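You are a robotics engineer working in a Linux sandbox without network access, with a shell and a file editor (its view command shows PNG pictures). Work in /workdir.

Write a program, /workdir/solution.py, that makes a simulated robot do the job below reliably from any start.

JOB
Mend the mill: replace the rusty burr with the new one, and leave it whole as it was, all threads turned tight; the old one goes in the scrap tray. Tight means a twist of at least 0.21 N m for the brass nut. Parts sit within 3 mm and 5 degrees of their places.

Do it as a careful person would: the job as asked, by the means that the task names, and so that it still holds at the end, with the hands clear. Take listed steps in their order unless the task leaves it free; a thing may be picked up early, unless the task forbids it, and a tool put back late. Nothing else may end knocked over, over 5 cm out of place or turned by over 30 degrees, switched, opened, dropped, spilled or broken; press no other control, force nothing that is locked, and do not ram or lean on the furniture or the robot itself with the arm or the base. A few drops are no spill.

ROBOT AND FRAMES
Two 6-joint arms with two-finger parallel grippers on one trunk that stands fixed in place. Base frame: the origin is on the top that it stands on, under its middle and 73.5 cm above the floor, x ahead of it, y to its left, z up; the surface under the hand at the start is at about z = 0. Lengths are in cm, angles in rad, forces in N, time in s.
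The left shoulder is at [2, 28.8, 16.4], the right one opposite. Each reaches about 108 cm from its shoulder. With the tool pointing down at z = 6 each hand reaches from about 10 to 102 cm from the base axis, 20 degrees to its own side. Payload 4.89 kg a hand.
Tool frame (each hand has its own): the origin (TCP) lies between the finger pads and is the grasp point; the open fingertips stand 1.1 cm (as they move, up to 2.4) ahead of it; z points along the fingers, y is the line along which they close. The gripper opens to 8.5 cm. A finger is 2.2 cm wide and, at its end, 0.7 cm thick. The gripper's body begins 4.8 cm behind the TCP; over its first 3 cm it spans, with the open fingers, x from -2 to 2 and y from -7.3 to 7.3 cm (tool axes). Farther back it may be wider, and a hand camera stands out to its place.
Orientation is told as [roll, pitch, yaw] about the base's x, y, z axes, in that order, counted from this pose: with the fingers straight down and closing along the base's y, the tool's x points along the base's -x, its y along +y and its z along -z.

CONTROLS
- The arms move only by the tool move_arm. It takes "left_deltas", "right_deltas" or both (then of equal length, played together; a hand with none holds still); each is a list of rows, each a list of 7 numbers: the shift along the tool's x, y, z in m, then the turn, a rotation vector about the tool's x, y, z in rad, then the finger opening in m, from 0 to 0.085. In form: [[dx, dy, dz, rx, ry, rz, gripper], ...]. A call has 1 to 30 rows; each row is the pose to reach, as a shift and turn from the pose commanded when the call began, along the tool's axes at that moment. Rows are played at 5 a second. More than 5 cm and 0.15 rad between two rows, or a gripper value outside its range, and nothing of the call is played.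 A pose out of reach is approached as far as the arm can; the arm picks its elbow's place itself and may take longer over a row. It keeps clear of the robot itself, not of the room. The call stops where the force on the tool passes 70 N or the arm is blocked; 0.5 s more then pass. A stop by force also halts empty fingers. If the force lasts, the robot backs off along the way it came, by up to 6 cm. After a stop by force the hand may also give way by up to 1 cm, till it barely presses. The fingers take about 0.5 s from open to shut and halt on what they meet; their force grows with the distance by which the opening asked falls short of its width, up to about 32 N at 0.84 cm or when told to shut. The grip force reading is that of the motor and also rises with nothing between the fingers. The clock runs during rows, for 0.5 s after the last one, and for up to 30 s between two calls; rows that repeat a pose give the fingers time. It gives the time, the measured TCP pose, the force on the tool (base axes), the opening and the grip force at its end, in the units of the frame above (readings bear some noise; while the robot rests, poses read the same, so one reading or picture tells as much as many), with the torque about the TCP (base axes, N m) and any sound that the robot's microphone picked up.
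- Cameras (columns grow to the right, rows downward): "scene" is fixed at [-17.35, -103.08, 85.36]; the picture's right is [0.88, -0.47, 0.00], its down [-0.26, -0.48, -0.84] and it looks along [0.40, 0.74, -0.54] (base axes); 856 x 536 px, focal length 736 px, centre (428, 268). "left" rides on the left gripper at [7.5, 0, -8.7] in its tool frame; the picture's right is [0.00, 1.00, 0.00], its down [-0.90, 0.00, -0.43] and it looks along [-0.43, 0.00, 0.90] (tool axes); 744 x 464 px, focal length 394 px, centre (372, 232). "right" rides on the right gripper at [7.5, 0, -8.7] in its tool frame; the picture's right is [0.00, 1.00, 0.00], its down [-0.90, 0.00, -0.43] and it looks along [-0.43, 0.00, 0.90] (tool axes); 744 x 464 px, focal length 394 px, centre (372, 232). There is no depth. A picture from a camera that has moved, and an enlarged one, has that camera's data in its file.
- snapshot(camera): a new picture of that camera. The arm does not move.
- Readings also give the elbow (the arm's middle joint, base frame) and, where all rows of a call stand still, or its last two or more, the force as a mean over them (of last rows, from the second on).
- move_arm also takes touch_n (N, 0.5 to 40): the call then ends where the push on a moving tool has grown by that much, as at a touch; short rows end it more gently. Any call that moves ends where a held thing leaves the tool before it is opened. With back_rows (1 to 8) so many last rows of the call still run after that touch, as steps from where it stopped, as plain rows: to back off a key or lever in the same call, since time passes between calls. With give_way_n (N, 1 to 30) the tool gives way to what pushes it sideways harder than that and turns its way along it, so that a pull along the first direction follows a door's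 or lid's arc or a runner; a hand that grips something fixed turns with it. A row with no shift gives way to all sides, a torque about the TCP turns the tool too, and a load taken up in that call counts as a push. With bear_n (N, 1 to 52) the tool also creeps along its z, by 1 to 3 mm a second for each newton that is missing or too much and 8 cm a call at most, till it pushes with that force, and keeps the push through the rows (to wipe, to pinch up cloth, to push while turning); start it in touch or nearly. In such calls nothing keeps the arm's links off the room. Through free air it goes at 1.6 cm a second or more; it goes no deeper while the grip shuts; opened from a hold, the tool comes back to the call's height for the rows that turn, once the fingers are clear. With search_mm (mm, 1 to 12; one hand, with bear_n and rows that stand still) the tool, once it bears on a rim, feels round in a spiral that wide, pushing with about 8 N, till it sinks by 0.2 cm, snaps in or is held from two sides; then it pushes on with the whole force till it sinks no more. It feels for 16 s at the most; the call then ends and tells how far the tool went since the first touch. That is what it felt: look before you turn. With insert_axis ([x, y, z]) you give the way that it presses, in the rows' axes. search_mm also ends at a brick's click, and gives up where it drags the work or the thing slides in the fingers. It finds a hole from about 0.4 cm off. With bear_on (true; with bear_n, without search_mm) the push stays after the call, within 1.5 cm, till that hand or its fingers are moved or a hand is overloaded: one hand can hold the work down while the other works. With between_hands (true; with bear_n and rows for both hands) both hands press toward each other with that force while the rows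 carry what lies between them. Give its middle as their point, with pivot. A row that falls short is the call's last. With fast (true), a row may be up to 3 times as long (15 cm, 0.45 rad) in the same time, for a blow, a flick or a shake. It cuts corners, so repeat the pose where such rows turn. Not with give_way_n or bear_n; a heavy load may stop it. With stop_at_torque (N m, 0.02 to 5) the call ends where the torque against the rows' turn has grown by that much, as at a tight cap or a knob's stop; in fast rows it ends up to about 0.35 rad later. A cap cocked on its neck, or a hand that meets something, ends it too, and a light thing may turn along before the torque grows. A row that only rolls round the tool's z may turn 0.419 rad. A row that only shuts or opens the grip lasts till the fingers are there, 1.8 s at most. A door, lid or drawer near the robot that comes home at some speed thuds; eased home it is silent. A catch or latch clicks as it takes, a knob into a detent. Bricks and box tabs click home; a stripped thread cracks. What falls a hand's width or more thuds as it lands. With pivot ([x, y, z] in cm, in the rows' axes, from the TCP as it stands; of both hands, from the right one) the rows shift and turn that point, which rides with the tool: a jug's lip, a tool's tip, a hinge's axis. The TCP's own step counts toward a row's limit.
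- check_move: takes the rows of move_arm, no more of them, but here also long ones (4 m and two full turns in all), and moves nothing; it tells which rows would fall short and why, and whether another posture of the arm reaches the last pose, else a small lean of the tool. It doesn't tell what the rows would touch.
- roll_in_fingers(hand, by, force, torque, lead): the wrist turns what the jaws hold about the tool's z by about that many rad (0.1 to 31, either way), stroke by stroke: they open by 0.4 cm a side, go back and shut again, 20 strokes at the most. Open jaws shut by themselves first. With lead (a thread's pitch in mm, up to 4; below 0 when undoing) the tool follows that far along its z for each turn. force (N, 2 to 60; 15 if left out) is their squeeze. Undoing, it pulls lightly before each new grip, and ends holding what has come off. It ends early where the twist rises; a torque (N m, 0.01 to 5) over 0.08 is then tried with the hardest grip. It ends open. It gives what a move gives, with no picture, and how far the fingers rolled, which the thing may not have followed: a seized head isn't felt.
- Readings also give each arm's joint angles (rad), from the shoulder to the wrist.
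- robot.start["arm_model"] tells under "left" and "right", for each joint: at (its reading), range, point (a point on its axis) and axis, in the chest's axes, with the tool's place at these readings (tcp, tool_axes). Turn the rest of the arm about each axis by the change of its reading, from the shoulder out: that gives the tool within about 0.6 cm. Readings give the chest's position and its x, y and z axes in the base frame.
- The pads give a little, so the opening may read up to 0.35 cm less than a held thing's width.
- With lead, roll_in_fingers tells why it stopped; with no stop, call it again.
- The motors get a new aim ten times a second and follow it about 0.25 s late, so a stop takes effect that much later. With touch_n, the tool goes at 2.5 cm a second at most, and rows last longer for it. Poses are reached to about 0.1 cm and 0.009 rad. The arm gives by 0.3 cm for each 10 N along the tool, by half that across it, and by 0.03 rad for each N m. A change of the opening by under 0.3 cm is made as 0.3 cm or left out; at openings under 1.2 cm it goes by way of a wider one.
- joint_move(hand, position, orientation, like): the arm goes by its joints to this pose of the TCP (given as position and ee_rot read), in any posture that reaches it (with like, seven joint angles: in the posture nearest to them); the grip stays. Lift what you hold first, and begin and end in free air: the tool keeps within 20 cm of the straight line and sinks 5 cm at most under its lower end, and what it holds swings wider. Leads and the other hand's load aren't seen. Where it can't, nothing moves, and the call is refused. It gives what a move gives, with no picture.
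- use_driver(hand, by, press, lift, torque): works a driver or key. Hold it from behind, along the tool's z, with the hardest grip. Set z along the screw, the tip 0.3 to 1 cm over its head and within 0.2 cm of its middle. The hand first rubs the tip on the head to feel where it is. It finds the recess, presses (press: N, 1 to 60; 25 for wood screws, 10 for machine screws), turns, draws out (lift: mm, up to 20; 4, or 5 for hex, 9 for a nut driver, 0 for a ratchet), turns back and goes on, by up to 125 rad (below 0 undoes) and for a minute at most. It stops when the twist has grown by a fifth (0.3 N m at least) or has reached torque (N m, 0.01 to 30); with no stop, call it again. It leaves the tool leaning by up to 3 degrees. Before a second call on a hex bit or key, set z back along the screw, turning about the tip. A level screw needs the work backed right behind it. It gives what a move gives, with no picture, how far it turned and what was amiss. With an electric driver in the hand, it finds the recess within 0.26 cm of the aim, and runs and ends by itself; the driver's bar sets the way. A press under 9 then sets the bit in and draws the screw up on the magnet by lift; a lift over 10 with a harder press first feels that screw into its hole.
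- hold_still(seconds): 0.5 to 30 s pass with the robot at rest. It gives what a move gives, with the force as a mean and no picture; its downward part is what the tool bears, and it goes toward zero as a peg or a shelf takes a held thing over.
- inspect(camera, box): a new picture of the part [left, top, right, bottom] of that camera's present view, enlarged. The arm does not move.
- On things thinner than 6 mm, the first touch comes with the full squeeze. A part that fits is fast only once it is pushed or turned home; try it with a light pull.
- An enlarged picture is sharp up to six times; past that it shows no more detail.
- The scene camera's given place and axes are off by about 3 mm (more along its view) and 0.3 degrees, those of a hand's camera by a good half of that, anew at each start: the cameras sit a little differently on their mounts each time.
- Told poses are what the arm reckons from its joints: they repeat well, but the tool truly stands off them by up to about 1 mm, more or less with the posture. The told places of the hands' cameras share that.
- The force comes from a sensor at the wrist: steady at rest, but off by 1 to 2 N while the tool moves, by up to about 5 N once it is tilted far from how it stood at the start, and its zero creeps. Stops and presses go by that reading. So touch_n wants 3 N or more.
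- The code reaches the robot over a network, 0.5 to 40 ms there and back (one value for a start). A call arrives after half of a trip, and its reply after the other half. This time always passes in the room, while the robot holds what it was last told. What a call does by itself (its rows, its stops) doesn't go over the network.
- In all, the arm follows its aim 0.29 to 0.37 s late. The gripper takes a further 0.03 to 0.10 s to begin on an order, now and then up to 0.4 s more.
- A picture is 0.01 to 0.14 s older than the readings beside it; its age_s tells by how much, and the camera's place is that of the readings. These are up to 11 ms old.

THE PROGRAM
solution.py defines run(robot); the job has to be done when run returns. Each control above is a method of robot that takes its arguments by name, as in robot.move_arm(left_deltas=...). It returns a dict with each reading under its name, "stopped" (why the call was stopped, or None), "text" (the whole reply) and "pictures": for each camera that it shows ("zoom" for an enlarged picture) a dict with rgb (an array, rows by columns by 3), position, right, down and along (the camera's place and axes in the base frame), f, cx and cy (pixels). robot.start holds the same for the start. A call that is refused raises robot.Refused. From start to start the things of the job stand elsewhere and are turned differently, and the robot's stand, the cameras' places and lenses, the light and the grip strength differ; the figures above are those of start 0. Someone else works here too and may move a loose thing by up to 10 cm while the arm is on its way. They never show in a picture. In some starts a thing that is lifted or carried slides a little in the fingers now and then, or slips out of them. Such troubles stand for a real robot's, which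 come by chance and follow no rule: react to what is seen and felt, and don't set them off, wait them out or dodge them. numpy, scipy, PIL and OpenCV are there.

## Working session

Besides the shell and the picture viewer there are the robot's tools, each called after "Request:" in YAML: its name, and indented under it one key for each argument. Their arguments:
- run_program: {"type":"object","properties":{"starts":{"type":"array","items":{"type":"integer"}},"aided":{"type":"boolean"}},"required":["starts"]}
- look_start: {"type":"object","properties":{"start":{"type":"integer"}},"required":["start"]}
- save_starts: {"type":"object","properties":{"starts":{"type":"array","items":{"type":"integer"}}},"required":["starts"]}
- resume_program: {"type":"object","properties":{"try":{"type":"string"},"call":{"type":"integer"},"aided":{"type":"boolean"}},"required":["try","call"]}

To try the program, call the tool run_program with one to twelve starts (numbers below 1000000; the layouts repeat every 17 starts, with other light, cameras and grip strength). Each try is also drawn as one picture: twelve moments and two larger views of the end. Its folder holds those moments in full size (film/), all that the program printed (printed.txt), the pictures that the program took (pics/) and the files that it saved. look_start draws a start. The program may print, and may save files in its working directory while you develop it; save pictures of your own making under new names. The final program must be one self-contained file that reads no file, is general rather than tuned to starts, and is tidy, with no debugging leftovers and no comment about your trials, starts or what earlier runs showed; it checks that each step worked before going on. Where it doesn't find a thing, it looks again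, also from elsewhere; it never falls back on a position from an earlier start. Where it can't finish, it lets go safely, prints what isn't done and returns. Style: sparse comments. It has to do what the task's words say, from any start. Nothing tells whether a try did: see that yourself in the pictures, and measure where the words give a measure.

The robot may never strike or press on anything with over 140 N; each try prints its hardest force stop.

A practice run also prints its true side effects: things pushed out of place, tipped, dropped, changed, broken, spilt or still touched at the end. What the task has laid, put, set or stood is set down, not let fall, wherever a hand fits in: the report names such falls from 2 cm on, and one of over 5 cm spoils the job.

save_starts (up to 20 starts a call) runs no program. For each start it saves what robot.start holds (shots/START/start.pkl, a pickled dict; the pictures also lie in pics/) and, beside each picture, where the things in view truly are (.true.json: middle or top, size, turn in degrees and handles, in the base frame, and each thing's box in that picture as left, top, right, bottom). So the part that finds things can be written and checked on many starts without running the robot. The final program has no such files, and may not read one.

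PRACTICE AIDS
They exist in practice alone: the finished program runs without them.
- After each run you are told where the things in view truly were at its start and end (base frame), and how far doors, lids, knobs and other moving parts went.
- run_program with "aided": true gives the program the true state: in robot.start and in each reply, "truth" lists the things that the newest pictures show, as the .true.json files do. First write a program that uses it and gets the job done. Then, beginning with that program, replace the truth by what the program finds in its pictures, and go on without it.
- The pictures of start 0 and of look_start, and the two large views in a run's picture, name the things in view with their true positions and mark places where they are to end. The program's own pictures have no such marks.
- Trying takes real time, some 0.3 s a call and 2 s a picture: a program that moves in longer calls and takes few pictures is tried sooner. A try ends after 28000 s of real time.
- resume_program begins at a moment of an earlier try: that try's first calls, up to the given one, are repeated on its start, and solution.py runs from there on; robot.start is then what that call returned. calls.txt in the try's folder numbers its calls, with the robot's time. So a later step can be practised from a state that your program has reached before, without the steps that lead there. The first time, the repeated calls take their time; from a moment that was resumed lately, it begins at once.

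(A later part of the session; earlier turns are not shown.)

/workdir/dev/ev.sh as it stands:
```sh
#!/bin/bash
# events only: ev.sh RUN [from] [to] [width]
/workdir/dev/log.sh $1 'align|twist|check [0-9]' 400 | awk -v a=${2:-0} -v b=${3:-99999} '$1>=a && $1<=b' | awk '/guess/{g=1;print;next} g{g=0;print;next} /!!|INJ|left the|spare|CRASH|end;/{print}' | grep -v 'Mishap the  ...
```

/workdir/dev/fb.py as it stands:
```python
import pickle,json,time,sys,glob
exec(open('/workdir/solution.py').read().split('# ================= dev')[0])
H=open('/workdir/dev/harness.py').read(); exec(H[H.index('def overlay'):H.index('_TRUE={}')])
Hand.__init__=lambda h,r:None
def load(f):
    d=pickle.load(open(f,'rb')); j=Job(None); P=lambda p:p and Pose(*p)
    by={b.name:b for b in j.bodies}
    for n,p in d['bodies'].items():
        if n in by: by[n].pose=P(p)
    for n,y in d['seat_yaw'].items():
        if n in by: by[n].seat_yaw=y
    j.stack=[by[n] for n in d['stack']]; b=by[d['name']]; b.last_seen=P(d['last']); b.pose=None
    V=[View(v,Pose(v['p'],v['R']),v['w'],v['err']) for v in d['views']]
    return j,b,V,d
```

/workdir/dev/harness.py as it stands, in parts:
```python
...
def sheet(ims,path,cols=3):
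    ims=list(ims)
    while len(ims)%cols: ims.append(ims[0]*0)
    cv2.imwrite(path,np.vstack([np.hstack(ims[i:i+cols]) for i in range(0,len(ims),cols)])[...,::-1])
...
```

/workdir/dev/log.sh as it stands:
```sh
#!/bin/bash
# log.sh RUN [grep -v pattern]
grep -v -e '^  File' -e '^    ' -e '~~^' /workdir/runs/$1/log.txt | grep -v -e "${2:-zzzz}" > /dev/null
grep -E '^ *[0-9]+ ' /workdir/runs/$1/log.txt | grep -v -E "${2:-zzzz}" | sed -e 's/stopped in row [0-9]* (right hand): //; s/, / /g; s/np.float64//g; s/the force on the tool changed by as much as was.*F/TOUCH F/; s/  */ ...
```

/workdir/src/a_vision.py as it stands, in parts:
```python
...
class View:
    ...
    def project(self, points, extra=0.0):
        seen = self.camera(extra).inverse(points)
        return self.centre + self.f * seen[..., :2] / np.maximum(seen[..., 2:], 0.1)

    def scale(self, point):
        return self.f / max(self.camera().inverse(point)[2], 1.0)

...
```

```bash
cd /workdir; for s in 28 29 31 32; do echo S$s; dev/ev.sh 025_start$s 0 9999 112| head -42; done; dev/log.sh 025_start32 'align|check ' 200 | sed -n '/BREAK/,$p' | awk '/twist/{printf "%s(%s) ", $3, $(NF-2)}'
```

```text
S28
 81 INJECTED drop of brass nut at [26.0 6.0 7.6]
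 104 guess [26.0 6.0 0.8] t0 -> ok cpu 21
 104 brass nut q0.77 [26.03 6.04 -0.00] y-29.1 t0.0 TRUE [26.0 6.1] y50.0 t0 z0.0 #3
 115 INJECTED drop of spacer at [34.8 4.9 26.5]
 138 guess [37.2 7.2 18.2] t0 -> no cpu 28
 138 spacer q0.95 [37.39 7.28 17.35] y-65.2 t4.6 TRUE [37.3 7.3] y-130.0 t5 z17.2 #7
 147 guess [37.6 -10.4 4.2] t90 -> ok cpu 31
 147 spacer q0.65 [37.93 -10.85 3.10] y-150.5 t101.6 TRUE [37.3 7.3] y-130.0 t5 z17.2 #8
 158 INJECTED drop of crank at [28.5 -3.2 8.0]
 167 !! set_down the crank is not where it was
 189 guess [28.0 -1.6 2.0] t0 -> ok cpu 99
 189 crank q0.81 [31.03 1.83 -0.00] y-132.0 t0.0 TRUE [27.8 -1.6] y-132.0 t0 z0.0 #13
 201 INJECTED drop of hopper at [29.5 12.5 21.5]
 224 guess [28.0 8.0 5.4] t0 -> ok cpu 111
 224 hopper q0.91 [27.76 7.57 4.53] y158.4 t14.7 TRUE [27.7 7.6] y157.0 t15 z-1.0 #17
 359 spare grip [0.78 0.00 2.52] w 2.85 tilt in part 45 world 34 rest 1.82
 361 !! check_resting the spacer is not where it was
 383 guess [47.6 5.2 4.3] t90 -> no cpu 122
 383 spacer q0.65 [45.76 5.24 -1.59] y-55.5 t72.6 TRUE [36.7 6.9] y-129.0 t6 z17.1 #47
 392 guess [45.2 2.4 1.4] t90 -> no cpu 125
 392 spacer q0.60 [43.11 1.92 0.73] y146.8 t87.5 TRUE [36.7 6.9] y-129.0 t6 z17.1 #48
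 420 guess [22.4 37.2 1.4] t90 -> no cpu 128
 442 guess [18.0 -45.2 1.4] t90 -> no cpu 130
 442 spacer q0.48 [11.71 -47.86 0.20] y-45.3 t62.7 TRUE [36.7 6.9] y-129.0 t6 z17.1 #49
 458 guess [49.6 -13.6 4.2] t90 -> no cpu 135
 458 spacer q0.49 [48.04 -13.25 2.82] y-79.6 t103.2 TRUE [36.7 6.9] y-129.0 t6 z17.1 #50
 467 guess [49.2 7.2 4.3] t90 -> no cpu 140
 467 spacer q0.58 [48.39 7.43 -0.25] y136.4 t106.5 TRUE [36.7 6.9] y-129.0 t6 z17.1 #51
 476 guess [46.0 4.0 3.7] t90 -> ok cpu 143
 476 spacer q0.47 [43.90 1.61 3.23] y135.5 t93.6 TRUE [36.7 6.9] y-129.0 t6 z17.1 #52
 477 spare grip [1.85 -0.00 -0.49] w 2.85 tilt in part 104 world 18 rest 10.1
 479 !! check_resting the spacer is not where it was
 501 guess [49.2 -4.0 1.4] t90 -> no cpu 151
 501 spacer q0.50 [48.74 -3.92 3.21] y28.5 t80.8 TRUE [36.7 6.9] y-129.0 t6 z17.1 #54
 510 guess [58.4 11.6 1.4] t90 -> no cpu 157
 510 spacer q0.53 [58.10 12.70 2.26] y-179.5 t105.5 TRUE [36.7 6.9] y-129.0 t6 z17.1 #55
 519 guess [43.6 -2.4 4.2] t90 -> no cpu 160
 519 spacer q0.50 [42.33 -4.03 -0.06] y-49.0 t89.0 TRUE [36.7 6.9] y-129.0 t6 z17.1 #56
 528 guess [25.6 -44.0 1.4] t90 -> no cpu 166
 528 spacer q0.07 [23.01 -41.21 0.47] y-116.4 t160.5 TRUE [36.7 6.9] y-129.0 t6 z17.1 #57
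 537 guess [40.0 -4.8 4.2] t90 -> no cpu 169
 537 spacer q0.49 [43.44 -3.47 1.51] y-69.2 t87.9 TRUE [36.7 6.9] y-129.0 t6 z17.1 #58
S29
 83 SLIP [38.36 -1.66 25.7] F [-0.4 0.0 -0.4] w 0.0
 105 guess [38.3 -1.7 20.8] t0 -> ok cpu 25
 105 brass nut q0.52 [38.26 -1.74 20.81] y43.3 t178.1 TRUE [38.4 -1.7] y-134.0 t0 z20.0 #2
 139 INJECTED drop of spacer at [34.1 -1.8 26.5]
 162 guess [41.2 -10.4 1.7] t90 -> ok cpu 34
 162 spacer q0.54 [38.21 -10.69 2.97] y-74.0 t77.0 TRUE [35.6 -2.4] y-40.0 t44 z11.4 #11
 173 INJECTED drop of crank at [20.0 -3.2 4.7]
 196 guess [18.4 -3.2 2.0] t0 -> ok cpu 69
 196 crank q0.93 [19.75 1.29 -0.00] y-106.9 t0.0 TRUE [18.5 -3.2] y-107.0 t0 z0.0 #15
 208 INJECTED drop of hopper at [33.1 -6.4 32.3]
 247 guess [11.2 -37.6 6.6] t73 -> no cpu 112
 256 guess [26.4 -38.4 6.6] t73 -> ok cpu 115
 256 hopper q0.78 [25.91 -39.84 4.78] y158.9 t72.6 TRUE [26.0 -39.8] y167.0 t73 z-2.7 #19
 268 INJECTED drop of rusty burr at [40.9 -6.8 33.5]
 291 guess [56.0 0.8 2.0] t100 -> ok cpu 142
 291 rusty burr q0.75 [56.02 1.08 2.04] y99.8 t99.8 TRUE [56.1 1.1] y-10.0 t100 z-2.4 #23
 292 spare grip [0.65 -0.17 4.97] w 2.98 tilt in part 60 world 40 rest 3.24
 319 !! check_resting the scrap tray is not where it was
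 340 guess [50.6 -25.4 1.4] t0 -> ok cpu 150
 340 scrap tray q0.80 [50.62 -25.47 -0.00] y53.9 t0.0 TRUE [50.7 -25.4] y-36.0 t0 z0.0 #31
 396 spare grip [-5.33 -0.93 8.23] w 0.57 tilt in part 45 world 30 rest 1.82
 407 SLIP ['heard: thud'] [31.03 -45.14 24.67] F [-0.1 0.9 -0.5] w 0.0
 429 guess [34.0 -46.0 3.7] t0 -> ok cpu 167
 429 hopper q0.92 [34.04 -45.81 -0.00] y168.9 t0.0 TRUE [34.1 -45.8] y169.0 t0 z0.0 #47
      6  505 !! mount the hopper does not go home
 943 !! set_down the hopper is not where it was
 965 guess [30.0 -22.0 3.7] t0 -> ok cpu 187
 965 hopper q0.92 [30.11 -21.99 0.00] y100.1 t0.0 TRUE [30.2 -21.9] y100.0 t0 z0.0 #83
 973 !! pinch the hopper is not where it was
 995 guess [22.4 -16.4 3.7] t0 -> ok cpu 199
 995 hopper q0.93 [22.41 -16.29 -0.00] y108.8 t0.0 TRUE [22.5 -16.2] y109.0 t0 z0.0 #85
 995 !! work Unfinished a step does not take
 997 end; tight False t=1554 real 2019 s cpu 199 s
S31
 140 INJECTED drop of hopper at [34.8 3.1 18.4]
 163 guess [30.8 7.2 4.0] t0 -> ok cpu 32
 163 hopper q0.93 [30.81 6.76 0.43] y12.7 t7.5 TRUE [30.6 7.3] y-167.0 t8 z-0.3 #18
 259 INJECTED drop of spacer at [35.2 11.3 26.5]
 282 guess [34.8 10.4 0.5] t0 -> ok cpu 40
 282 spacer q0.83 [34.86 10.60 -0.01] y18.8 t0.0 TRUE [34.8 10.7] y-134.0 t0 z0.0 #45
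 292 INJECTED drop of spacer at [34.8 10.6 23.5]
 315 guess [34.8 10.4 0.5] t0 -> ok cpu 43
 315 spacer q0.83 [34.73 10.49 -0.00] y50.7 t0.0 TRUE [34.7 10.5] y-135.0 t0 z0.0 #48
 325 INJECTED drop of spacer at [37.9 16.0 26.5]
 348 guess [50.0 16.0 1.4] t90 -> no cpu 49
 348 spacer q0.75 [49.05 17.32 -0.31] y112.6 t102.6 TRUE [31.6 11.8] y4.0 t180 z0.0 #51
 357 guess [45.6 25.6 9.9] t90 -> no cpu 52
 357 spacer q0.70 [45.78 26.64 6.44] y44.6 t71.9 TRUE [31.6 11.8] y4.0 t180 z0.0 #52
 366 guess [31.6 11.6 0.5] t0 -> ok cpu 55
 366 spacer q0.79 [31.67 11.72 -0.11] y-5.1 t1.0 TRUE [31.6 11.8] y4.0 t180 z0.0 #53
 366 !! choose_grip the spacer cannot be taken hold of
 424 guess [31.6 11.6 0.5] t0 -> ok cpu 64
 424 spacer q0.90 [31.68 11.72 -0.01] y-30.1 t0.0 TRUE [31.6 11.8] y4.0 t180 z0.0 #64
 473 spare grip [-0.09 0.34 2.64] w 2.85 tilt in part 15 world 15 rest 0.20
 808 end; tight True t=1190 real 1587 s cpu 70 s
S32
 85 INJECTED drop of brass nut at [36.6 9.7 26.6]
 108 guess [47.2 -4.8 0.8] t0 -> ok cpu 26
 108 brass nut q0.78 [47.14 -4.68 -0.01] y36.2 t0.0 TRUE [47.1 -4.6] y137.0 t0 z0.0 #3
 136 INJECTED drop of crank at [38.5 -4.1 10.8]
 159 guess [39.2 -3.6 2.4] t0 -> ok cpu 60
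 159 crank q0.90 [42.94 -0.33 -0.00] y-138.1 t0.0 TRUE [39.4 -3.4] y-138.0 t0 z0.0 #12
 171 INJECTED drop of hopper at [46.5 -10.1 32.3]
 193 guess [43.6 -40.8 3.7] t0 -> ok cpu 100
 193 hopper q0.89 [43.70 -40.99 -0.00] y-6.2 t0.0 TRUE [43.7 -40.9] y173.0 t0 z0.0 #16
 223 INJECTED drop of new burr at [23.6 1.6 11.3]
 246 guess [20.8 -1.2 4.9] t0 -> ok cpu 109
 246 new burr q0.88 [20.64 -1.20 -0.00] y64.8 t0.0 TRUE [20.6 -1.1] y-25.0 t0 z0.0 #25
 293 spare grip [10.61 -0.34 4.71] w 2.76 tilt in part 15 world 15 rest 0.20
 544 end; tight True t=920 real 1272 s cpu 123 s
0.083(y-65.0) 0.042(y-65.0) -0.130(y-64.0) -0.100(y-60.0) -0.085(y-56.0) -0.068(y-52.0) -0.025(y-48.0) 0.010(y-44.0) -0.028(y-40.0) -0.050(y-36.0) 
```

```bash
cd /workdir; ls runs/025*/close_*.pkl | wc -l; dev/log.sh 025_start25 'align' 230 | awk '($1>=172 && $1<=236)' | cut -c1-200 | head -24; dev/log.sh 025_start28 'align' 230 | grep -E 'stop|!!|==' | tail -8;  dev/log.sh 025_start28 'align' 230 | grep -E 'stop|!!|==' | grep -n -m1 -B3 'out of reach'
```

```text
87
 172 INJECTED drop of rusty burr at [32.5 9.7 32.1]
 173 grip w 0.0 F [0.2 0.6 0.4]
 173 !! travel Mishap the held thing left the tool
 173 == recover t=297 
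 176 == find rusty burr t=301 
 186 check 3 : row 3 (row 3: the arm can't take that pose from this posture; short by 3.0 cm and 0.087 rad; no clear posture reaches the last pose from here; it does with the tool turned
 187 check 3 : row 3 (row 3: the arm can't take that pose from this posture; short by 4.2 cm and 0.157 rad; no clear posture reaches the last pose from here; it does with the tool turned
 194 check 3 : row 2 3 (row 2: the arm would meet the robot's body; short by 1.7 cm and 0.227 rad; another posture of the arm reaches the last pose)
 195 check 2 : row 2 (row 2: the arm would meet the robot's body; short by 6.6 cm and 0.716 rad; another posture of the arm reaches the last pose)
 196 check 3 : row 2 3 (row 2: the arm would meet the robot's body; short by 2.3 cm and 0.349 rad; another posture of the arm reaches the last pose)
 197 check 3 : row 2 3 (row 2: the arm would meet the robot's body; short by 1.7 cm and 0.384 rad; no clear posture reaches the last pose from here; it does with the tool turned by [-0.
 198 check 2 : row 1 2 (row 1: the arm would meet the robot's body; short by 0.2 cm and 0.07 rad; another posture of the arm reaches the last pose)
 199 check 3 : row 2 3 (row 2: the arm would meet the robot's body; short by 1.7 cm and 0.471 rad; no clear posture reaches the last pose from here; it does with the tool turned by [-0.
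 201 stop: the arm was blocked (arm near the robot's body); the comman [15.11 -32.06 31.79] F [1.5 0.3 -0.7] w 8.53
 201 !! travel Mishap the arm was blocked (arm near the robot's body); the commanded pose is now the measured one
 201 == recover t=350 
 204 == find rusty burr t=354 try 2
 205 check 3 : row 1 2 3 (row 1: the arm would meet the robot's body; short by 13.9 cm and 0.157 rad; another posture of the arm reaches the last pose)
 206 check 3 : row 1 2 3 (row 1: the arm would meet the robot's body; short by 13.4 cm and 0.017 rad; another posture of the arm reaches the last pose)
 207 check 3 : row 1 2 3 (row 1: the arm would meet the robot's body; short by 14.3 cm and 0.279 rad; another posture of the arm reaches the last pose)
 208 check 3 : row 1 2 3 (row 1: the arm would meet the robot's body; short by 12.8 cm and 0.157 rad; another posture of the arm reaches the last pose)
 209 check 3 : row 1 2 3 (row 1: the arm would meet the robot's body; short by 12.8 cm and 0.017 rad; another posture of the arm reaches the last pose)
 210 check 3 : row 1 2 3 (row 1: the arm would meet the robot's body; short by 12.8 cm and 0.279 rad; another posture of the arm reaches the last pose)
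 211 check 3 : row 1 2 3 (row 1: the arm would meet the robot's body; short by 15.1 cm and 0.157 rad; another posture of the arm reaches the last pose)
 912 !! check_resting Mishap the spacer is not where it was
 912 == recover t=1375 try 6
 916 == find spacer t=1383 try 8
 999 stop: ['right hand out of reach approached as far as the arm can: row 6 (row 6: joint 3 at its end (1 is at the shoulder); short by 3.7 cm and 0.0 rad)'] [44.92 31.24 31.62] F [-0.5 -1.1 -1.5] w 8.51
 999 !! find Mishap a pose is out of reach
 999 == recover t=1489 try 8
1002 !! work Unfinished a pose is out of reach
1002 == withdraw t=1496 try 9
64- 479 !! check_resting Mishap the spacer is not where it was
65- 479 == recover t=771 try 2
66- 483 == find spacer t=779 try 3
67: 629 stop: ['right hand out of reach approached as far as the arm can: row 1 (row 1: joint 3 at its end (1 is at the shoulder); short by 3.1 cm and 0.0 rad)'] [53.51 25.64 31.9] F [-0.2 -0.4 -0.8] w 8.48
```

```bash
cd /workdir; cat > dev/t7.py <<'E'
exec(open('dev/fb.py').read())
ims=[]
for f,k in (('025_start29/wide_153',None),('025_start28/close_138',None),('025_start27/close_188',None),('025_start30/wide_180',None)):
    g=glob.glob('runs/%s.pkl'%f) or sorted(glob.glob('runs/%s_*.pkl'%f.rsplit('_',1)[0]),key=lambda x:abs(int(x.split('_')[-1][:-4])-int(f.split('_')[-1])))
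    j,b,V,d=load(g[0]); print(g[0],d['truth'])
    for v in V[:3]:
        c=v.project(np.array(d['truth']['centre'],float)); s=v.scale(np.array(d['truth']['centre'],float))*(7 if 'wide' in f else 4)*(2 if b is j.hopper else 1)
        M=np.array([[200/s,0,260-c[0]*200/s],[0,200/s,170-c[1]*200/s]])
        ims.append(cv2.warpAffine(v.rgb.astype(np.uint8),M,(520,340),flags=cv2.INTER_CUBIC))
sheet(ims,'pics/t7.jpg',3)
E
python3 dev/t7.py
```

```text
runs/025_start29/wide_153.pkl {'name': 'spacer', 'centre': [35.6, -2.4, 13.1], 'size': [2.9, 2.7, 0.9], 'yaw': -40.0, 'tilt': 44, 'foot_top_z': [11.4, 14.8]}
runs/025_start28/close_138.pkl {'name': 'spacer', 'centre': [37.3, 7.3, 17.8], 'size': [2.9, 2.7, 0.9], 'yaw': -130.0, 'tilt': 5, 'foot_top_z': [17.2, 18.4]}
runs/025_start27/close_188.pkl {'name': 'mill hopper', 'centre': [32.5, -7.6, 4.2], 'size': [11.6, 11.3, 7.4], 'yaw': 10.0, 'tilt': 5, 'foot_top_z': [-0.2, 8.5]}
runs/025_start30/wide_180.pkl {'name': 'mill hopper', 'centre': [36.7, 12.9, 17.8], 'size': [11.6, 11.3, 7.4], 'yaw': -27.0, 'tilt': 42, 'foot_top_z': [9.7, 25.9]}
```

View /workdir/pics/t7.jpg

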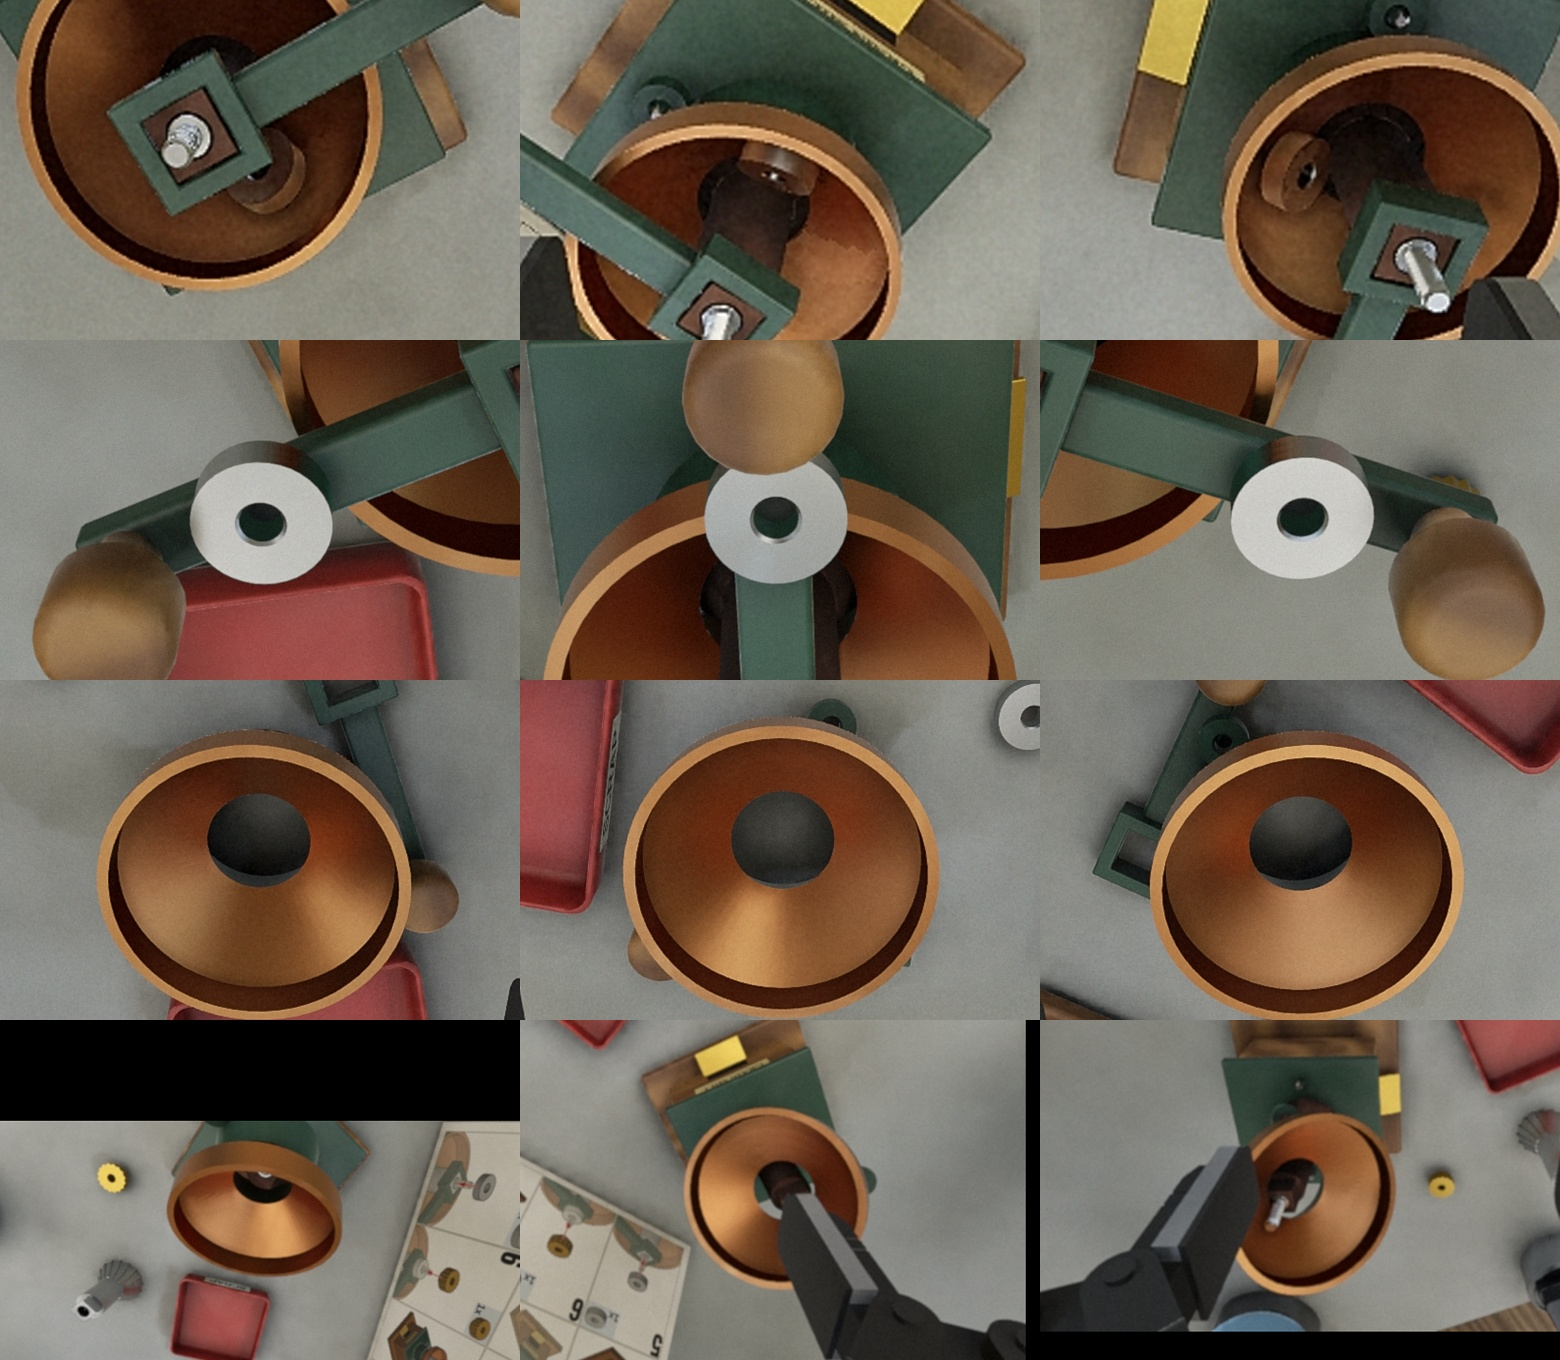

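```bash
cd /workdir; wc -l src/*.py dev/harness.py; cat src/a_vision.py
```

```text
  496 src/a_vision.py
  186 src/b_hand.py
  190 src/c_room.py
  719 src/d_job.py
  171 dev/harness.py
 1762 total
"""Replace the mill's burr. Lengths are in cm, angles in rad, poses in the base frame.

The right hand does all the work. Every part is located by fitting its edge model to
pictures of the hand camera, both where it rests and while it is held.
"""
import heapq
import itertools
from contextlib import suppress
from functools import cached_property, lru_cache

import cv2
import numpy as np
from scipy.ndimage import distance_transform_edt
from scipy.spatial.transform import Rotation

PI = np.pi
UP = np.array([0.0, 0.0, 1.0])


# ---------------------------------------------------------------- geometry

def wrap(angle, period=2 * PI):
    return (angle + period / 2) % period - period / 2


def unit(v):
    return v / np.maximum(np.linalg.norm(v, axis=-1, keepdims=True), 1e-9)


def turn(rotvec):
    return cv2.Rodrigues(np.asarray(rotvec, float))[0]


def heading(yaw):
    return np.stack([np.cos(yaw), np.sin(yaw), np.zeros_like(yaw)], -1)


def steps(half, step):
    count = int(np.ceil(half / step - 1e-6))
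    return np.arange(-count, count + 1) * step


def grid(*axes):
    return np.stack(np.meshgrid(*axes, indexing="ij"), -1).reshape(-1, len(axes)).astype(float)


class Pose:
    def __init__(self, p=(0, 0, 0), R=np.eye(3)):
        self.p, self.R = np.array(p, float), np.array(R, float)

    def __matmul__(self, other):
        return Pose(self(other.p), self.R @ other.R)

    def __call__(self, points):
        return np.asarray(points) @ self.R.T + self.p

    @property
    def inverse(self):
        return Pose(-self.R.T @ self.p, self.R.T)

    @property
    def yaw(self):
        return np.arctan2(self.R[1, 0] - self.R[0, 1], self.R[0, 0] + self.R[1, 1])

    @property
    def tilt(self):
        return np.arccos(np.clip(self.R[2, 2], -1, 1))

    def shifted(self, shift):
        return Pose(self.p + shift, self.R)

    def raised(self, height):
        return self.shifted(height * UP)

    def at_height(self, z):
        return self.raised(z - self.p[2])

    def backed(self, distance):
        return self.shifted(distance * self.R[:, 2])

    def spun(self, angle):
        return self @ upright(yaw=angle)

    def turned(self, rotvec, pivot):
        rotation = turn(rotvec)
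        return Pose(pivot + rotation @ (self.p - pivot), rotation @ self.R)


def upright(p=(0, 0, 0), yaw=0.0, pitch=0.0):
    return Pose(p, turn(yaw * UP) @ turn([0, pitch, 0]))


def standing(direction):
    """The least turn that makes this direction point up."""
    return turn(unit(np.cross(direction, UP) + [0, 1e-6, 0]) * np.arccos(np.clip(direction[2], -1, 1)))


def directions(tilt, count):
    return np.sin(tilt) * heading(np.arange(count) * 2 * PI / count) + np.cos(tilt) * UP


def apart(a, b):
    return np.linalg.norm((a - b)[..., :2], axis=-1)


# ---------------------------------------------------------------- part models
# An edge point holds its place, its tangent and the normals of the two faces beside it;
# it shows where just one of these faces the camera. Creases are made to show always.

TOP, CREASE, BOTTOM = 1, 0, -1


def edge(points, tangents, kind):
    tangents = unit(tangents)
    cap = np.tile(UP * (kind or 1), (len(points), 1))
    return np.hstack([points, tangents, cap, np.cross(tangents, UP) if kind else -cap])


def ring(radius, z, count, kind=CREASE, x=0.0):
    out = heading(np.arange(count) * 2 * PI / count)
    return edge(radius * out + [x, 0, z], np.cross(UP, out), kind)


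def line(start, end, count, kind=CREASE):
    span = np.subtract(end, start)
    return edge(start + np.linspace(0.12, 0.88, count)[:, None] * span, np.tile(span, (count, 1)), kind)


def square(half, z, count, kind=CREASE):
    corners = [(half, half, z), (-half, half, z), (-half, -half, z), (half, -half, z)]
    return np.vstack([line(corners[i - 1], corners[i], count, kind) for i in range(4)])


def flutes(radius, depth, number, z):
    a = np.arange(number * 6) * 2 * PI / (number * 6)
    r, out = (radius + depth * np.cos(number * a))[:, None], heading(a)
    return edge(r * out + z * UP, r * np.cross(UP, out) - (depth * number * np.sin(number * a))[:, None] * out, CREASE)


def wall(r0, r1, z0, z1, count, x=0.0):
    """The outline of a cone or cylinder, from whichever side it is seen."""
    a, t = grid(np.arange(60) * PI / 30, np.linspace(0.1, 0.9, count)).T
    along = (r1 - r0) * heading(a) + (z1 - z0) * UP
    faces = [(z1 - z0) * heading(a + side * PI / 60) + (r0 - r1) * UP for side in (-1, 1)]
    return np.hstack([r0 * heading(a) + [x, 0, z0] + t[:, None] * along, unit(along), *faces])


class Solid:
    """A box or, with radii (outer and inner, at foot and top), the ring that fills that box."""

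    def __init__(self, low, high, radii=None):
        self.low, self.high, self.radii = np.minimum(low, high), np.maximum(low, high), radii

    def holds(self, points, skin):
        if self.radii is None:
            return np.ones(points.shape[:-1], bool)
        t = (points[..., 2] - self.low[2]) / (self.high[2] - self.low[2])
        r = np.linalg.norm(points[..., :2] - (self.low + self.high)[:2] / 2, axis=-1)
        out0, out1, in0, in1 = self.radii
        return (r < out0 + t * (out1 - out0) - skin) & (r > in0 + t * (in1 - in0) + (skin if in0 else -1))

    def count(self, points):
        return self.holds(points[((points > self.low) & (points < self.high)).all(1)], 0).sum()

    def hides(self, points, eye, skin=0.05):
        ray = eye - points + 1e-9
        a, b = (self.low + skin - points) / ray, (self.high - skin - points) / ray
        enter, leave = np.maximum(np.minimum(a, b).max(1), 0), np.minimum(np.maximum(a, b).min(1), 1)
        hit = enter < leave
        if self.radii is not None and hit.any():
            t = np.linspace(enter[hit], leave[hit], 12, axis=1)[..., None]
            hit[hit] = self.holds(points[hit, None] + t * ray[hit, None], skin).any(1)
        return hit

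    def samples(self, step=0.7):
        points = grid(*[np.linspace(a, b, int((b - a) / step) + 2) for a, b in zip(self.low, self.high)])
        return points[self.holds(points, -0.3 * step)]


def block(half, z0, z1):
    return Solid((-half, -half, z0), (half, half, z1))


def lathe(r0, r1, z0, z1, bore=(0, 0), x=0.0):
    r = max(r0, r1)
    return Solid((x - r, -r, z0), (x + r, r, z1), (r0, r1, *bore))


class Shape:
    """Round edges do not depend on the part's yaw; keyed ones repeat with its period.

    The patch is where its colour is read. Rests are the directions in it that can point up
    while it lies on the table: upright, on its side, upside down.
    """

    def __init__(self, round_edges, keyed_edges, period, solids, patch, rests=()):
        self.edges = np.vstack(round_edges + keyed_edges)
        self.keyed = np.arange(len(self.edges)) >= sum(map(len, round_edges))
        self.round = bool(round_edges)
        self.period, self.solids, self.patch = period, solids, np.vstack(patch)[:, :3]
        self.rests = [np.reshape(rest, (-1, 3)) for rest in (UP, *rests)]
        self.bulk = np.vstack([solid.samples(0.7) for solid in solids])
        self.radius = np.linalg.norm(self.bulk[:, :2], axis=1).max()
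        self.middle = (self.bulk.min(0) + self.bulk.max(0)) / 2
        self.extent = np.linalg.norm(self.bulk - self.middle, axis=1).max()

    @cached_property
    def fine(self):
        return np.vstack([solid.samples(0.28) for solid in self.solids])


PLATE_Z, SHOULDER_Z, STUD_Z = 8.5, 18.4, 20.7
EAR_X = (-4.7, 4.7)

BASE = Shape(
    [],
    [ring(0.3, STUD_Z, 16), ring(0.59, SHOULDER_Z, 20, TOP), square(6.56, 8.46, 14, TOP), square(6.58, 7.8, 14, BOTTOM)]
    + [ring(0.18, 9.95, 8, x=x) for x in EAR_X],
    PI / 2,
    [block(8.15, 0, 1.4), block(6, 1.4, 7.8), block(6.56, 7.8, 8.46), Solid((-2, -8.3, 1.4), (2, 8.3, 2.9)),
     lathe(0.6, 0.6, PLATE_Z, SHOULDER_Z), lathe(0.4, 0.4, SHOULDER_Z, STUD_Z - 0.15)]
    + [lathe(0.2, 0.2, PLATE_Z, 9.85, x=x) for x in EAR_X],
    [square(6.0, PLATE_Z, 8)])
BURR = Shape(
    [ring(0.68, 9.8, 28), ring(1.5, 8.45, 36), ring(1.5, 3.0, 36), ring(2.95, 0.03, 40), ring(0.68, 0, 16),
     wall(1.5, 1.5, 3.0, 8.45, 10), wall(2.95, 1.6, 0, 3.0, 5)],
    [square(0.97, 9.78, 8)],
    PI / 2,
    [lathe(2.9, 1.5, 0, 3.0), lathe(1.5, 1.5, 3.0, 8.45), block(0.97, 8.45, 9.78)],
    [ring(1.52, z, 12) for z in (4, 5.5, 7)] + [ring(0.85, 9.82, 12)],
    [directions(1.74, 24)])
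HOPPER = Shape(
    [ring(5.6, 7.4, 56), ring(5.18, 7.4, 56), ring(5.18, 5.85, 48), ring(5.6, 5.8, 48, BOTTOM), ring(2.1, 3.0, 28),
     ring(3.78, 0, 36, BOTTOM), ring(3.3, 0, 36), wall(3.78, 3.6, 0, 2.9, 5), wall(2.5, 5.6, 3.0, 5.85, 6)],
    [e for x in EAR_X for e in (ring(1.02, 0.84, 24, TOP, x), ring(1.02, 0, 24, BOTTOM, x), ring(0.45, 0.84, 14, x=x))],
    PI,
    [lathe(5.6, 5.6, 5.8, 7.4, (5.18, 5.18)), lathe(2.5, 5.6, 3.0, 5.85, (2.1, 5.18)),
     lathe(3.78, 3.6, 0, 2.9, (3.3, 2.3))] + [lathe(1.02, 1.02, 0, 0.84, (0.42, 0.42), x) for x in EAR_X],
    [ring(5.39, 7.42, 32), ring(5.0, 5.2, 16)],
    [directions(1.27, 24), -UP])
CRANK = Shape(
    [],
    [square(1.68, 1.37, 8, TOP), square(1.68, 0.03, 8, BOTTOM), square(1.09, 1.39, 6), square(1.09, 0, 6),
     wall(1.38, 1.38, 2.5, 3.8, 3, 9.8), ring(1.35, 3.95, 24, TOP, 9.8)]
    + [line(*[(x, side * 0.78, z) for x in (5.2 + 3.4 * side, 5.2 - 3.4 * side)], 16, kind)
       for side in (-1, 1) for z, kind in ((0.8, TOP), (0.1, BOTTOM))],
    2 * PI,
    [Solid((-1.68, side * 1.09, 0), (1.68, side * 1.68, 1.38)) for side in (-1, 1)]
    + [Solid((side * 1.09, -1.68, 0), (side * 1.68, 1.68, 1.38)) for side in (-1, 1)]
    + [Solid((1.6, -0.78, 0.1), (10.6, 0.78, 0.8)), lathe(0.6, 1.38, 0.8, 2.4, x=9.8), lathe(1.38, 1.35, 2.4, 4.0, x=9.8)],
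    [line((2, 0, z), (8, 0, z), 12) for z in (0.08, 0.82)] + [square(1.4, z, 3) for z in (-0.02, 1.4)],
    [[(0.03, side, 0) for side in (-1, 1)], (0.24, 0, -0.97)])
SPACER = Shape(
    [ring(1.405, 0.9, 56), ring(0.51, 0.9, 24), ring(1.405, 0, 36, BOTTOM), ring(0.51, 0, 24), wall(1.405, 1.405, 0, 0.9, 3)],
    [], 0,
    [lathe(1.4, 1.4, 0, 0.9, (0.45, 0.45))],
    [ring(0.95, z, 16) for z in (-0.02, 0.92)],
    [directions(PI / 2, 24)])
NUT = Shape(
    [ring(1.5, 1.7, 32), ring(0.49, 1.7, 16), ring(1.5, 0, 20, BOTTOM), ring(0.49, 0, 16), wall(1.53, 1.53, 0, 1.7, 4)],
    [flutes(1.495, 0.065, 16, 1.7)], PI / 8,
    [lathe(1.44, 1.44, 0, 1.7, (0.45, 0.45))],
    [ring(1.0, z, 16) for z in (-0.02, 1.72)] + [ring(1.5, 0.85, 12)],
    [directions(PI / 2, 24)])
TRAY = Shape(
    [], [square(6.0, 2.8, 10, TOP), square(5.8, 0, 10, BOTTOM), square(5.74, 2.8, 10, BOTTOM)], PI / 2,
    [Solid((-6, side * 5.7, 0), (6, side * 6, 2.8)) for side in (-1, 1)]
    + [Solid((side * 5.7, -6, 0), (side * 6, 6, 2.8)) for side in (-1, 1)] + [block(5.8, 0, 0.4)],
    [square(4.2, 0.42, 5)])

# Hue in degrees and saturation, each from and to.
GREEN, COPPER, BRASS = (90, 200, 0.12, 1), (10, 42, 0.35, 1), (33, 65, 0.4, 1)
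RED, RUST, STEEL = (-25, 15, 0.35, 1), (-25, 35, 0.25, 1), (-60, 300, 0, 0.27)


class Body:
    """Its pose is None while it is not known; last_seen is then the pose that it had."""

    def __init__(self, name, shape, colour, pose=None):
        self.name, self.shape, self.colour, self.pose = name, shape, colour, pose
        self.last_seen = None

    @property
    def place(self):
        return (self.pose or self.last_seen).p

    @property
    def middle(self):
        return self.pose(self.shape.middle)

    @property
    def top(self):
        return self.pose(self.shape.bulk)[:, 2].max()

    def lose(self):
        self.pose, self.last_seen = None, self.pose or self.last_seen


# ---------------------------------------------------------------- seeing
# The hand frame is the tool frame turned over, so that its z is up while the fingers point down.

TOOL_AXES = np.diag([-1.0, 1.0, -1.0])
CAMERA_PITCH = 0.4449
CAMERA = Pose((-7.51, 0, 8.73), turn([0, -CAMERA_PITCH, 0]) @ [[0, 1, 0], [1, 0, 0], [0, 0, -1]])
FOCAL, WIDTH, HEIGHT = 394.3, 744, 464


def finger_reach(opening):
    return np.sqrt(5.715 ** 2 - (opening / 2 - 0.6) ** 2) - 3.33


def finger_solids(opening):
    tip, y = -finger_reach(opening), opening / 2
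    boxes = [((-1.2, y, tip - 0.1), (1.2, y + 0.9, tip + 3.9)), ((-1.0, y + 0.7, tip + 0.3), (1.0, y + 2.3, tip + 4)),
             ((-1.7, y, tip + 3.5), (1.7, y + 3.3, 4.2)), ((-1.7, y, 4.2), (1.7, 7.5, 7))]
    return [Solid(np.multiply(a, (1, side, 1)), np.multiply(b, (1, side, 1))) for a, b in boxes for side in (-1, 1)]


class View:
    """A picture with the hand's pose. The mount's error is an array shared by all views."""

    def __init__(self, picture, hand, opening, mount_error):
        self.rgb = np.asarray(picture["rgb"], np.float32)
        self.f, self.centre = picture["f"], np.array([picture["cx"], picture["cy"]]) - 0.5
        self.hand, self.mount_error = hand, mount_error
        self.in_front = [(finger_solids(opening), hand)]
        self.slopes = self.gradients(self.rgb)
        self.noise = max(0.6, float(np.median(np.linalg.norm(self.slopes[0][::4, ::4], axis=2))))
        self.fields = {}

    @staticmethod
    def gradients(image):
        smooth = cv2.GaussianBlur(image, (0, 0), 0.8)
        return [cv2.Sobel(smooth, cv2.CV_32F, dx, 1 - dx, scale=1 / 8) for dx in (1, 0)]

    def camera(self, extra=0.0):
        error = self.mount_error + extra
        return self.hand @ Pose(CAMERA.p + error[:3], turn(error[3:]) @ CAMERA.R)

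    def project(self, points, extra=0.0):
        seen = self.camera(extra).inverse(points)
        return self.centre + self.f * seen[..., :2] / np.maximum(seen[..., 2:], 0.1)

    def scale(self, point):
        return self.f / max(self.camera().inverse(point)[2], 1.0)

    def shows(self, points, occluders):
        eye, pixels = self.camera().p, self.project(points)
        clear = ((pixels > 3) & (pixels < np.array(self.rgb.shape[1::-1]) - 4)).all(1)
        for solids, pose in [*self.in_front, *occluders]:
            local, local_eye = pose.inverse(points), pose.inverse(eye)
            for solid in solids:
                if clear.any():
                    clear[clear] = ~solid.hides(local[clear], local_eye)
        return clear

    def outline(self, shape, pose, others, rough=False):
        """The shape's visible edge points, in its own frame, and their normals in the picture."""
        edges = shape.edges[~shape.keyed] if rough else shape.edges
        sight = pose.inverse(self.camera().p) - edges[:, :3]
        edges = edges[(sight * edges[:, 6:9]).sum(1) * (sight * edges[:, 9:]).sum(1) <= 0]
        edges = edges[self.shows(pose(edges[:, :3]), [(shape.solids, pose), *others])]
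        along = unit(self.project(pose(edges[:, :3] + 0.01 * edges[:, 3:6])) - self.project(pose(edges[:, :3])))
        return edges[:, :3], along[:, ::-1] * (-1, 1)

    @staticmethod
    def sample(image, pixels):
        pixels = pixels.astype(np.float32)
        return cv2.remap(image, pixels[..., 0], pixels[..., 1], cv2.INTER_LINEAR)

    def edge_offsets(self, pixels, normals, reach):
        """How far along each normal the likeliest edge lies; nan where there is none."""
        offsets = steps(reach + 1, 1.0)
        across = pixels[:, None] + normals[:, None] * offsets[:, None]
        sideways = normals[:, None, ::-1] * (-1, 1)
        slope = sum(self.sample(self.slopes[axis], across + shift * sideways) * normals[:, axis, None, None]
                    for axis in (0, 1) for shift in (-1.5, 0, 1.5))
        strength = np.linalg.norm(slope, axis=2) / 3
        before, here, after = strength[:, :-2], strength[:, 1:-1], strength[:, 2:]
        peaks = (here >= before) & (here > after) & (here > 2.5 * self.noise)
        merit = peaks * np.sqrt(here) * np.exp(-1.2 * (offsets[1:-1] / reach) ** 2)
        best = np.arange(len(pixels)), merit.argmax(1)
        fraction = 0.5 * (before - after)[best] / np.minimum((before + after - 2 * here)[best], -1e-6)
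        return np.where(merit[best] > 0, offsets[1:-1][best[1]] + fraction, np.nan)

    def edge_match(self, pixels, normals, tolerance):
        """Near 1 where an edge with that normal lies within so many pixels, near 0 in clutter."""
        level = max(0, round(2 * np.log2(tolerance / 2)))
        shrink = 2 ** (-level / 2)
        if level not in self.fields:
            gx, gy = self.gradients(cv2.resize(self.rgb, None, fx=shrink, fy=shrink, interpolation=cv2.INTER_AREA))
            xx, yy, xy = (gx * gx).sum(2), (gy * gy).sum(2), (gx * gy).sum(2)
            field = np.dstack([xx - yy, 2 * xy]) / (xx + yy + 25)[..., None]
            self.fields[level] = cv2.GaussianBlur(field, (0, 0), 0.8)
        doubled = np.c_[normals[:, 0] ** 2 - normals[:, 1] ** 2, 2 * normals[:, 0] * normals[:, 1]]
        return (self.sample(self.fields[level], (pixels + 0.5) * shrink - 0.5) * doubled).sum(2)

    @cached_property
    def bare(self):
        """The wide, grey patches without edges."""
        steepness = np.linalg.norm(np.dstack(self.slopes), axis=2)
        smooth = cv2.erode(np.uint8(steepness < max(5.0, 4 * self.noise)), np.ones((3, 3)))
        _, labels = cv2.connectedComponents(smooth, connectivity=4)
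        bare = np.zeros(labels.shape, np.float32)
        for label in np.flatnonzero(np.bincount(labels.ravel())[1:] > 0.03 * labels.size) + 1:
            colour = self.rgb[labels == label].mean(0)
            bare[labels == label] = colour.min() > max(60, 0.72 * colour.max())
        return bare

    def shows_bare_top(self, points, occluders=()):
        return self.shows(points, occluders) & (self.sample(self.bare, self.project(points)[None])[0] > 0.5)


def occluders(bodies):
    return [(body.shape.solids, body.pose) for body in bodies]


def search(views, shape, poses, shifts, step, others=(), rough=False):
    """For each pose, the best of its shifts; as (score, pose), the best first."""
    found, others = [], occluders(others)
    for pose in poses:
        total, count = np.zeros(len(shifts)), 20
        for view in views:
            points, normals = view.outline(shape, pose, others, rough)
            if len(points):
                pixels = view.project(pose(points) + shifts[:, None])
                total += view.edge_match(pixels, normals, step * view.scale(pose(shape.middle))).sum(1)
                count += len(points)
        found.append((total.max() / count, pose.shifted(shifts[total.argmax()])))
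    return sorted(found, key=lambda item: -item[0])


def colour_share(views, body, pose, others=()):
    """The share of the body's visible surface that has its colour."""
    points, hiding = pose(body.shape.patch), [(body.shape.solids, pose), *occluders(others)]
    colours = [view.sample(view.rgb, view.project(points)[None])[0][view.shows(points, hiding)] for view in views]
    colours = np.vstack(colours)
    if len(colours) < 4:
        return 1.0
    hue, saturation, _ = cv2.cvtColor(colours[None] / 255, cv2.COLOR_RGB2HSV)[0].T
    hue, (low, high, dull, vivid) = (hue + 60) % 360 - 60, body.colour
    return np.mean((hue >= low) & (hue <= high) & (saturation >= dull) & (saturation <= vivid))


# How far a fit may stray from its first guess: shifts along, and turns about, the base axes.
RESTING = (0.5, 0.5, 0.004, 0.0002, 0.0002, 0.1)
SEATED = (0.3, 0.3, 0.1, 0.02, 0.02, 0.1)
FREE = (0.5, 0.5, 0.5, 0.1, 0.1, 0.1)


def fit(views, items, others=(), reaches=(0.15, 0.08, 0.05, 0.04), calibrate=False):
    """Fits (shape, pose, spread) items to the pictures' edges, and the camera's mount if asked.

    Returns (share of the edge points that were matched, pose) for each item.
    """
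    spread = np.concatenate([item[2] for item in items] + [[0.2] * 3 + [0.003] * 3] * calibrate)
    x, others = np.zeros(len(spread)), occluders(others)

    def placed(x, i):
        shape, pose, _ = items[i]
        return pose.turned(x[6 * i + 3:6 * i + 6], pose(shape.middle)).shifted(x[6 * i:6 * i + 3])

    def misses(x, match):
        view, i, points, targets, normals, noise = match
        return ((view.project(placed(x, i)(points), x[-6:] * calibrate) - targets) * normals).sum(1) / noise

    for reach in reaches:
        matches, visible = [], np.full(len(items), 10.0)
        for view, i in itertools.product(views, range(len(items))):
            shape, pose = items[i][0], placed(x, i)
            hiding = others + [(items[j][0].solids, placed(x, j)) for j in range(len(items)) if j != i]
            points, normals = view.outline(shape, pose, hiding)
            if len(points):
                scale, pixels = view.scale(pose(shape.middle)), view.project(pose(points), x[-6:] * calibrate)
                offsets = view.edge_offsets(pixels, normals, max(2.5, reach * scale))
                ok = ~np.isnan(offsets)
                targets = (pixels + normals * offsets[:, None])[ok]
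                matches.append((view, i, points[ok], targets, normals[ok], np.hypot(0.6, 0.015 * scale)))
                visible[i] += len(points)
        for _ in range(4):
            normal, right = np.diag(spread ** -2.0), -x / spread ** 2
            for match in matches:
                miss, slopes = misses(x, match), np.zeros((len(match[2]), len(x)))
                for k in [*range(6 * match[1], 6 * match[1] + 6), *range(6 * len(items), len(x))]:
                    slopes[:, k] = (misses(x + 1e-4 * np.eye(len(x))[k], match) - miss) / 1e-4
                weighted = slopes.T * 0.3 / (1 + (miss * 0.04 / reach) ** 2)
                normal, right = normal + weighted @ slopes, right - weighted @ miss
            x = x + np.linalg.solve(normal, right)
    matched = np.zeros(len(items))
    for match in matches:
        matched[match[1]] += np.sum(np.abs(misses(x, match)) < 2)
    if calibrate:
        views[0].mount_error += x[-6:]
    return [(matched[i] / visible[i], placed(x, i)) for i in range(len(items))]
```

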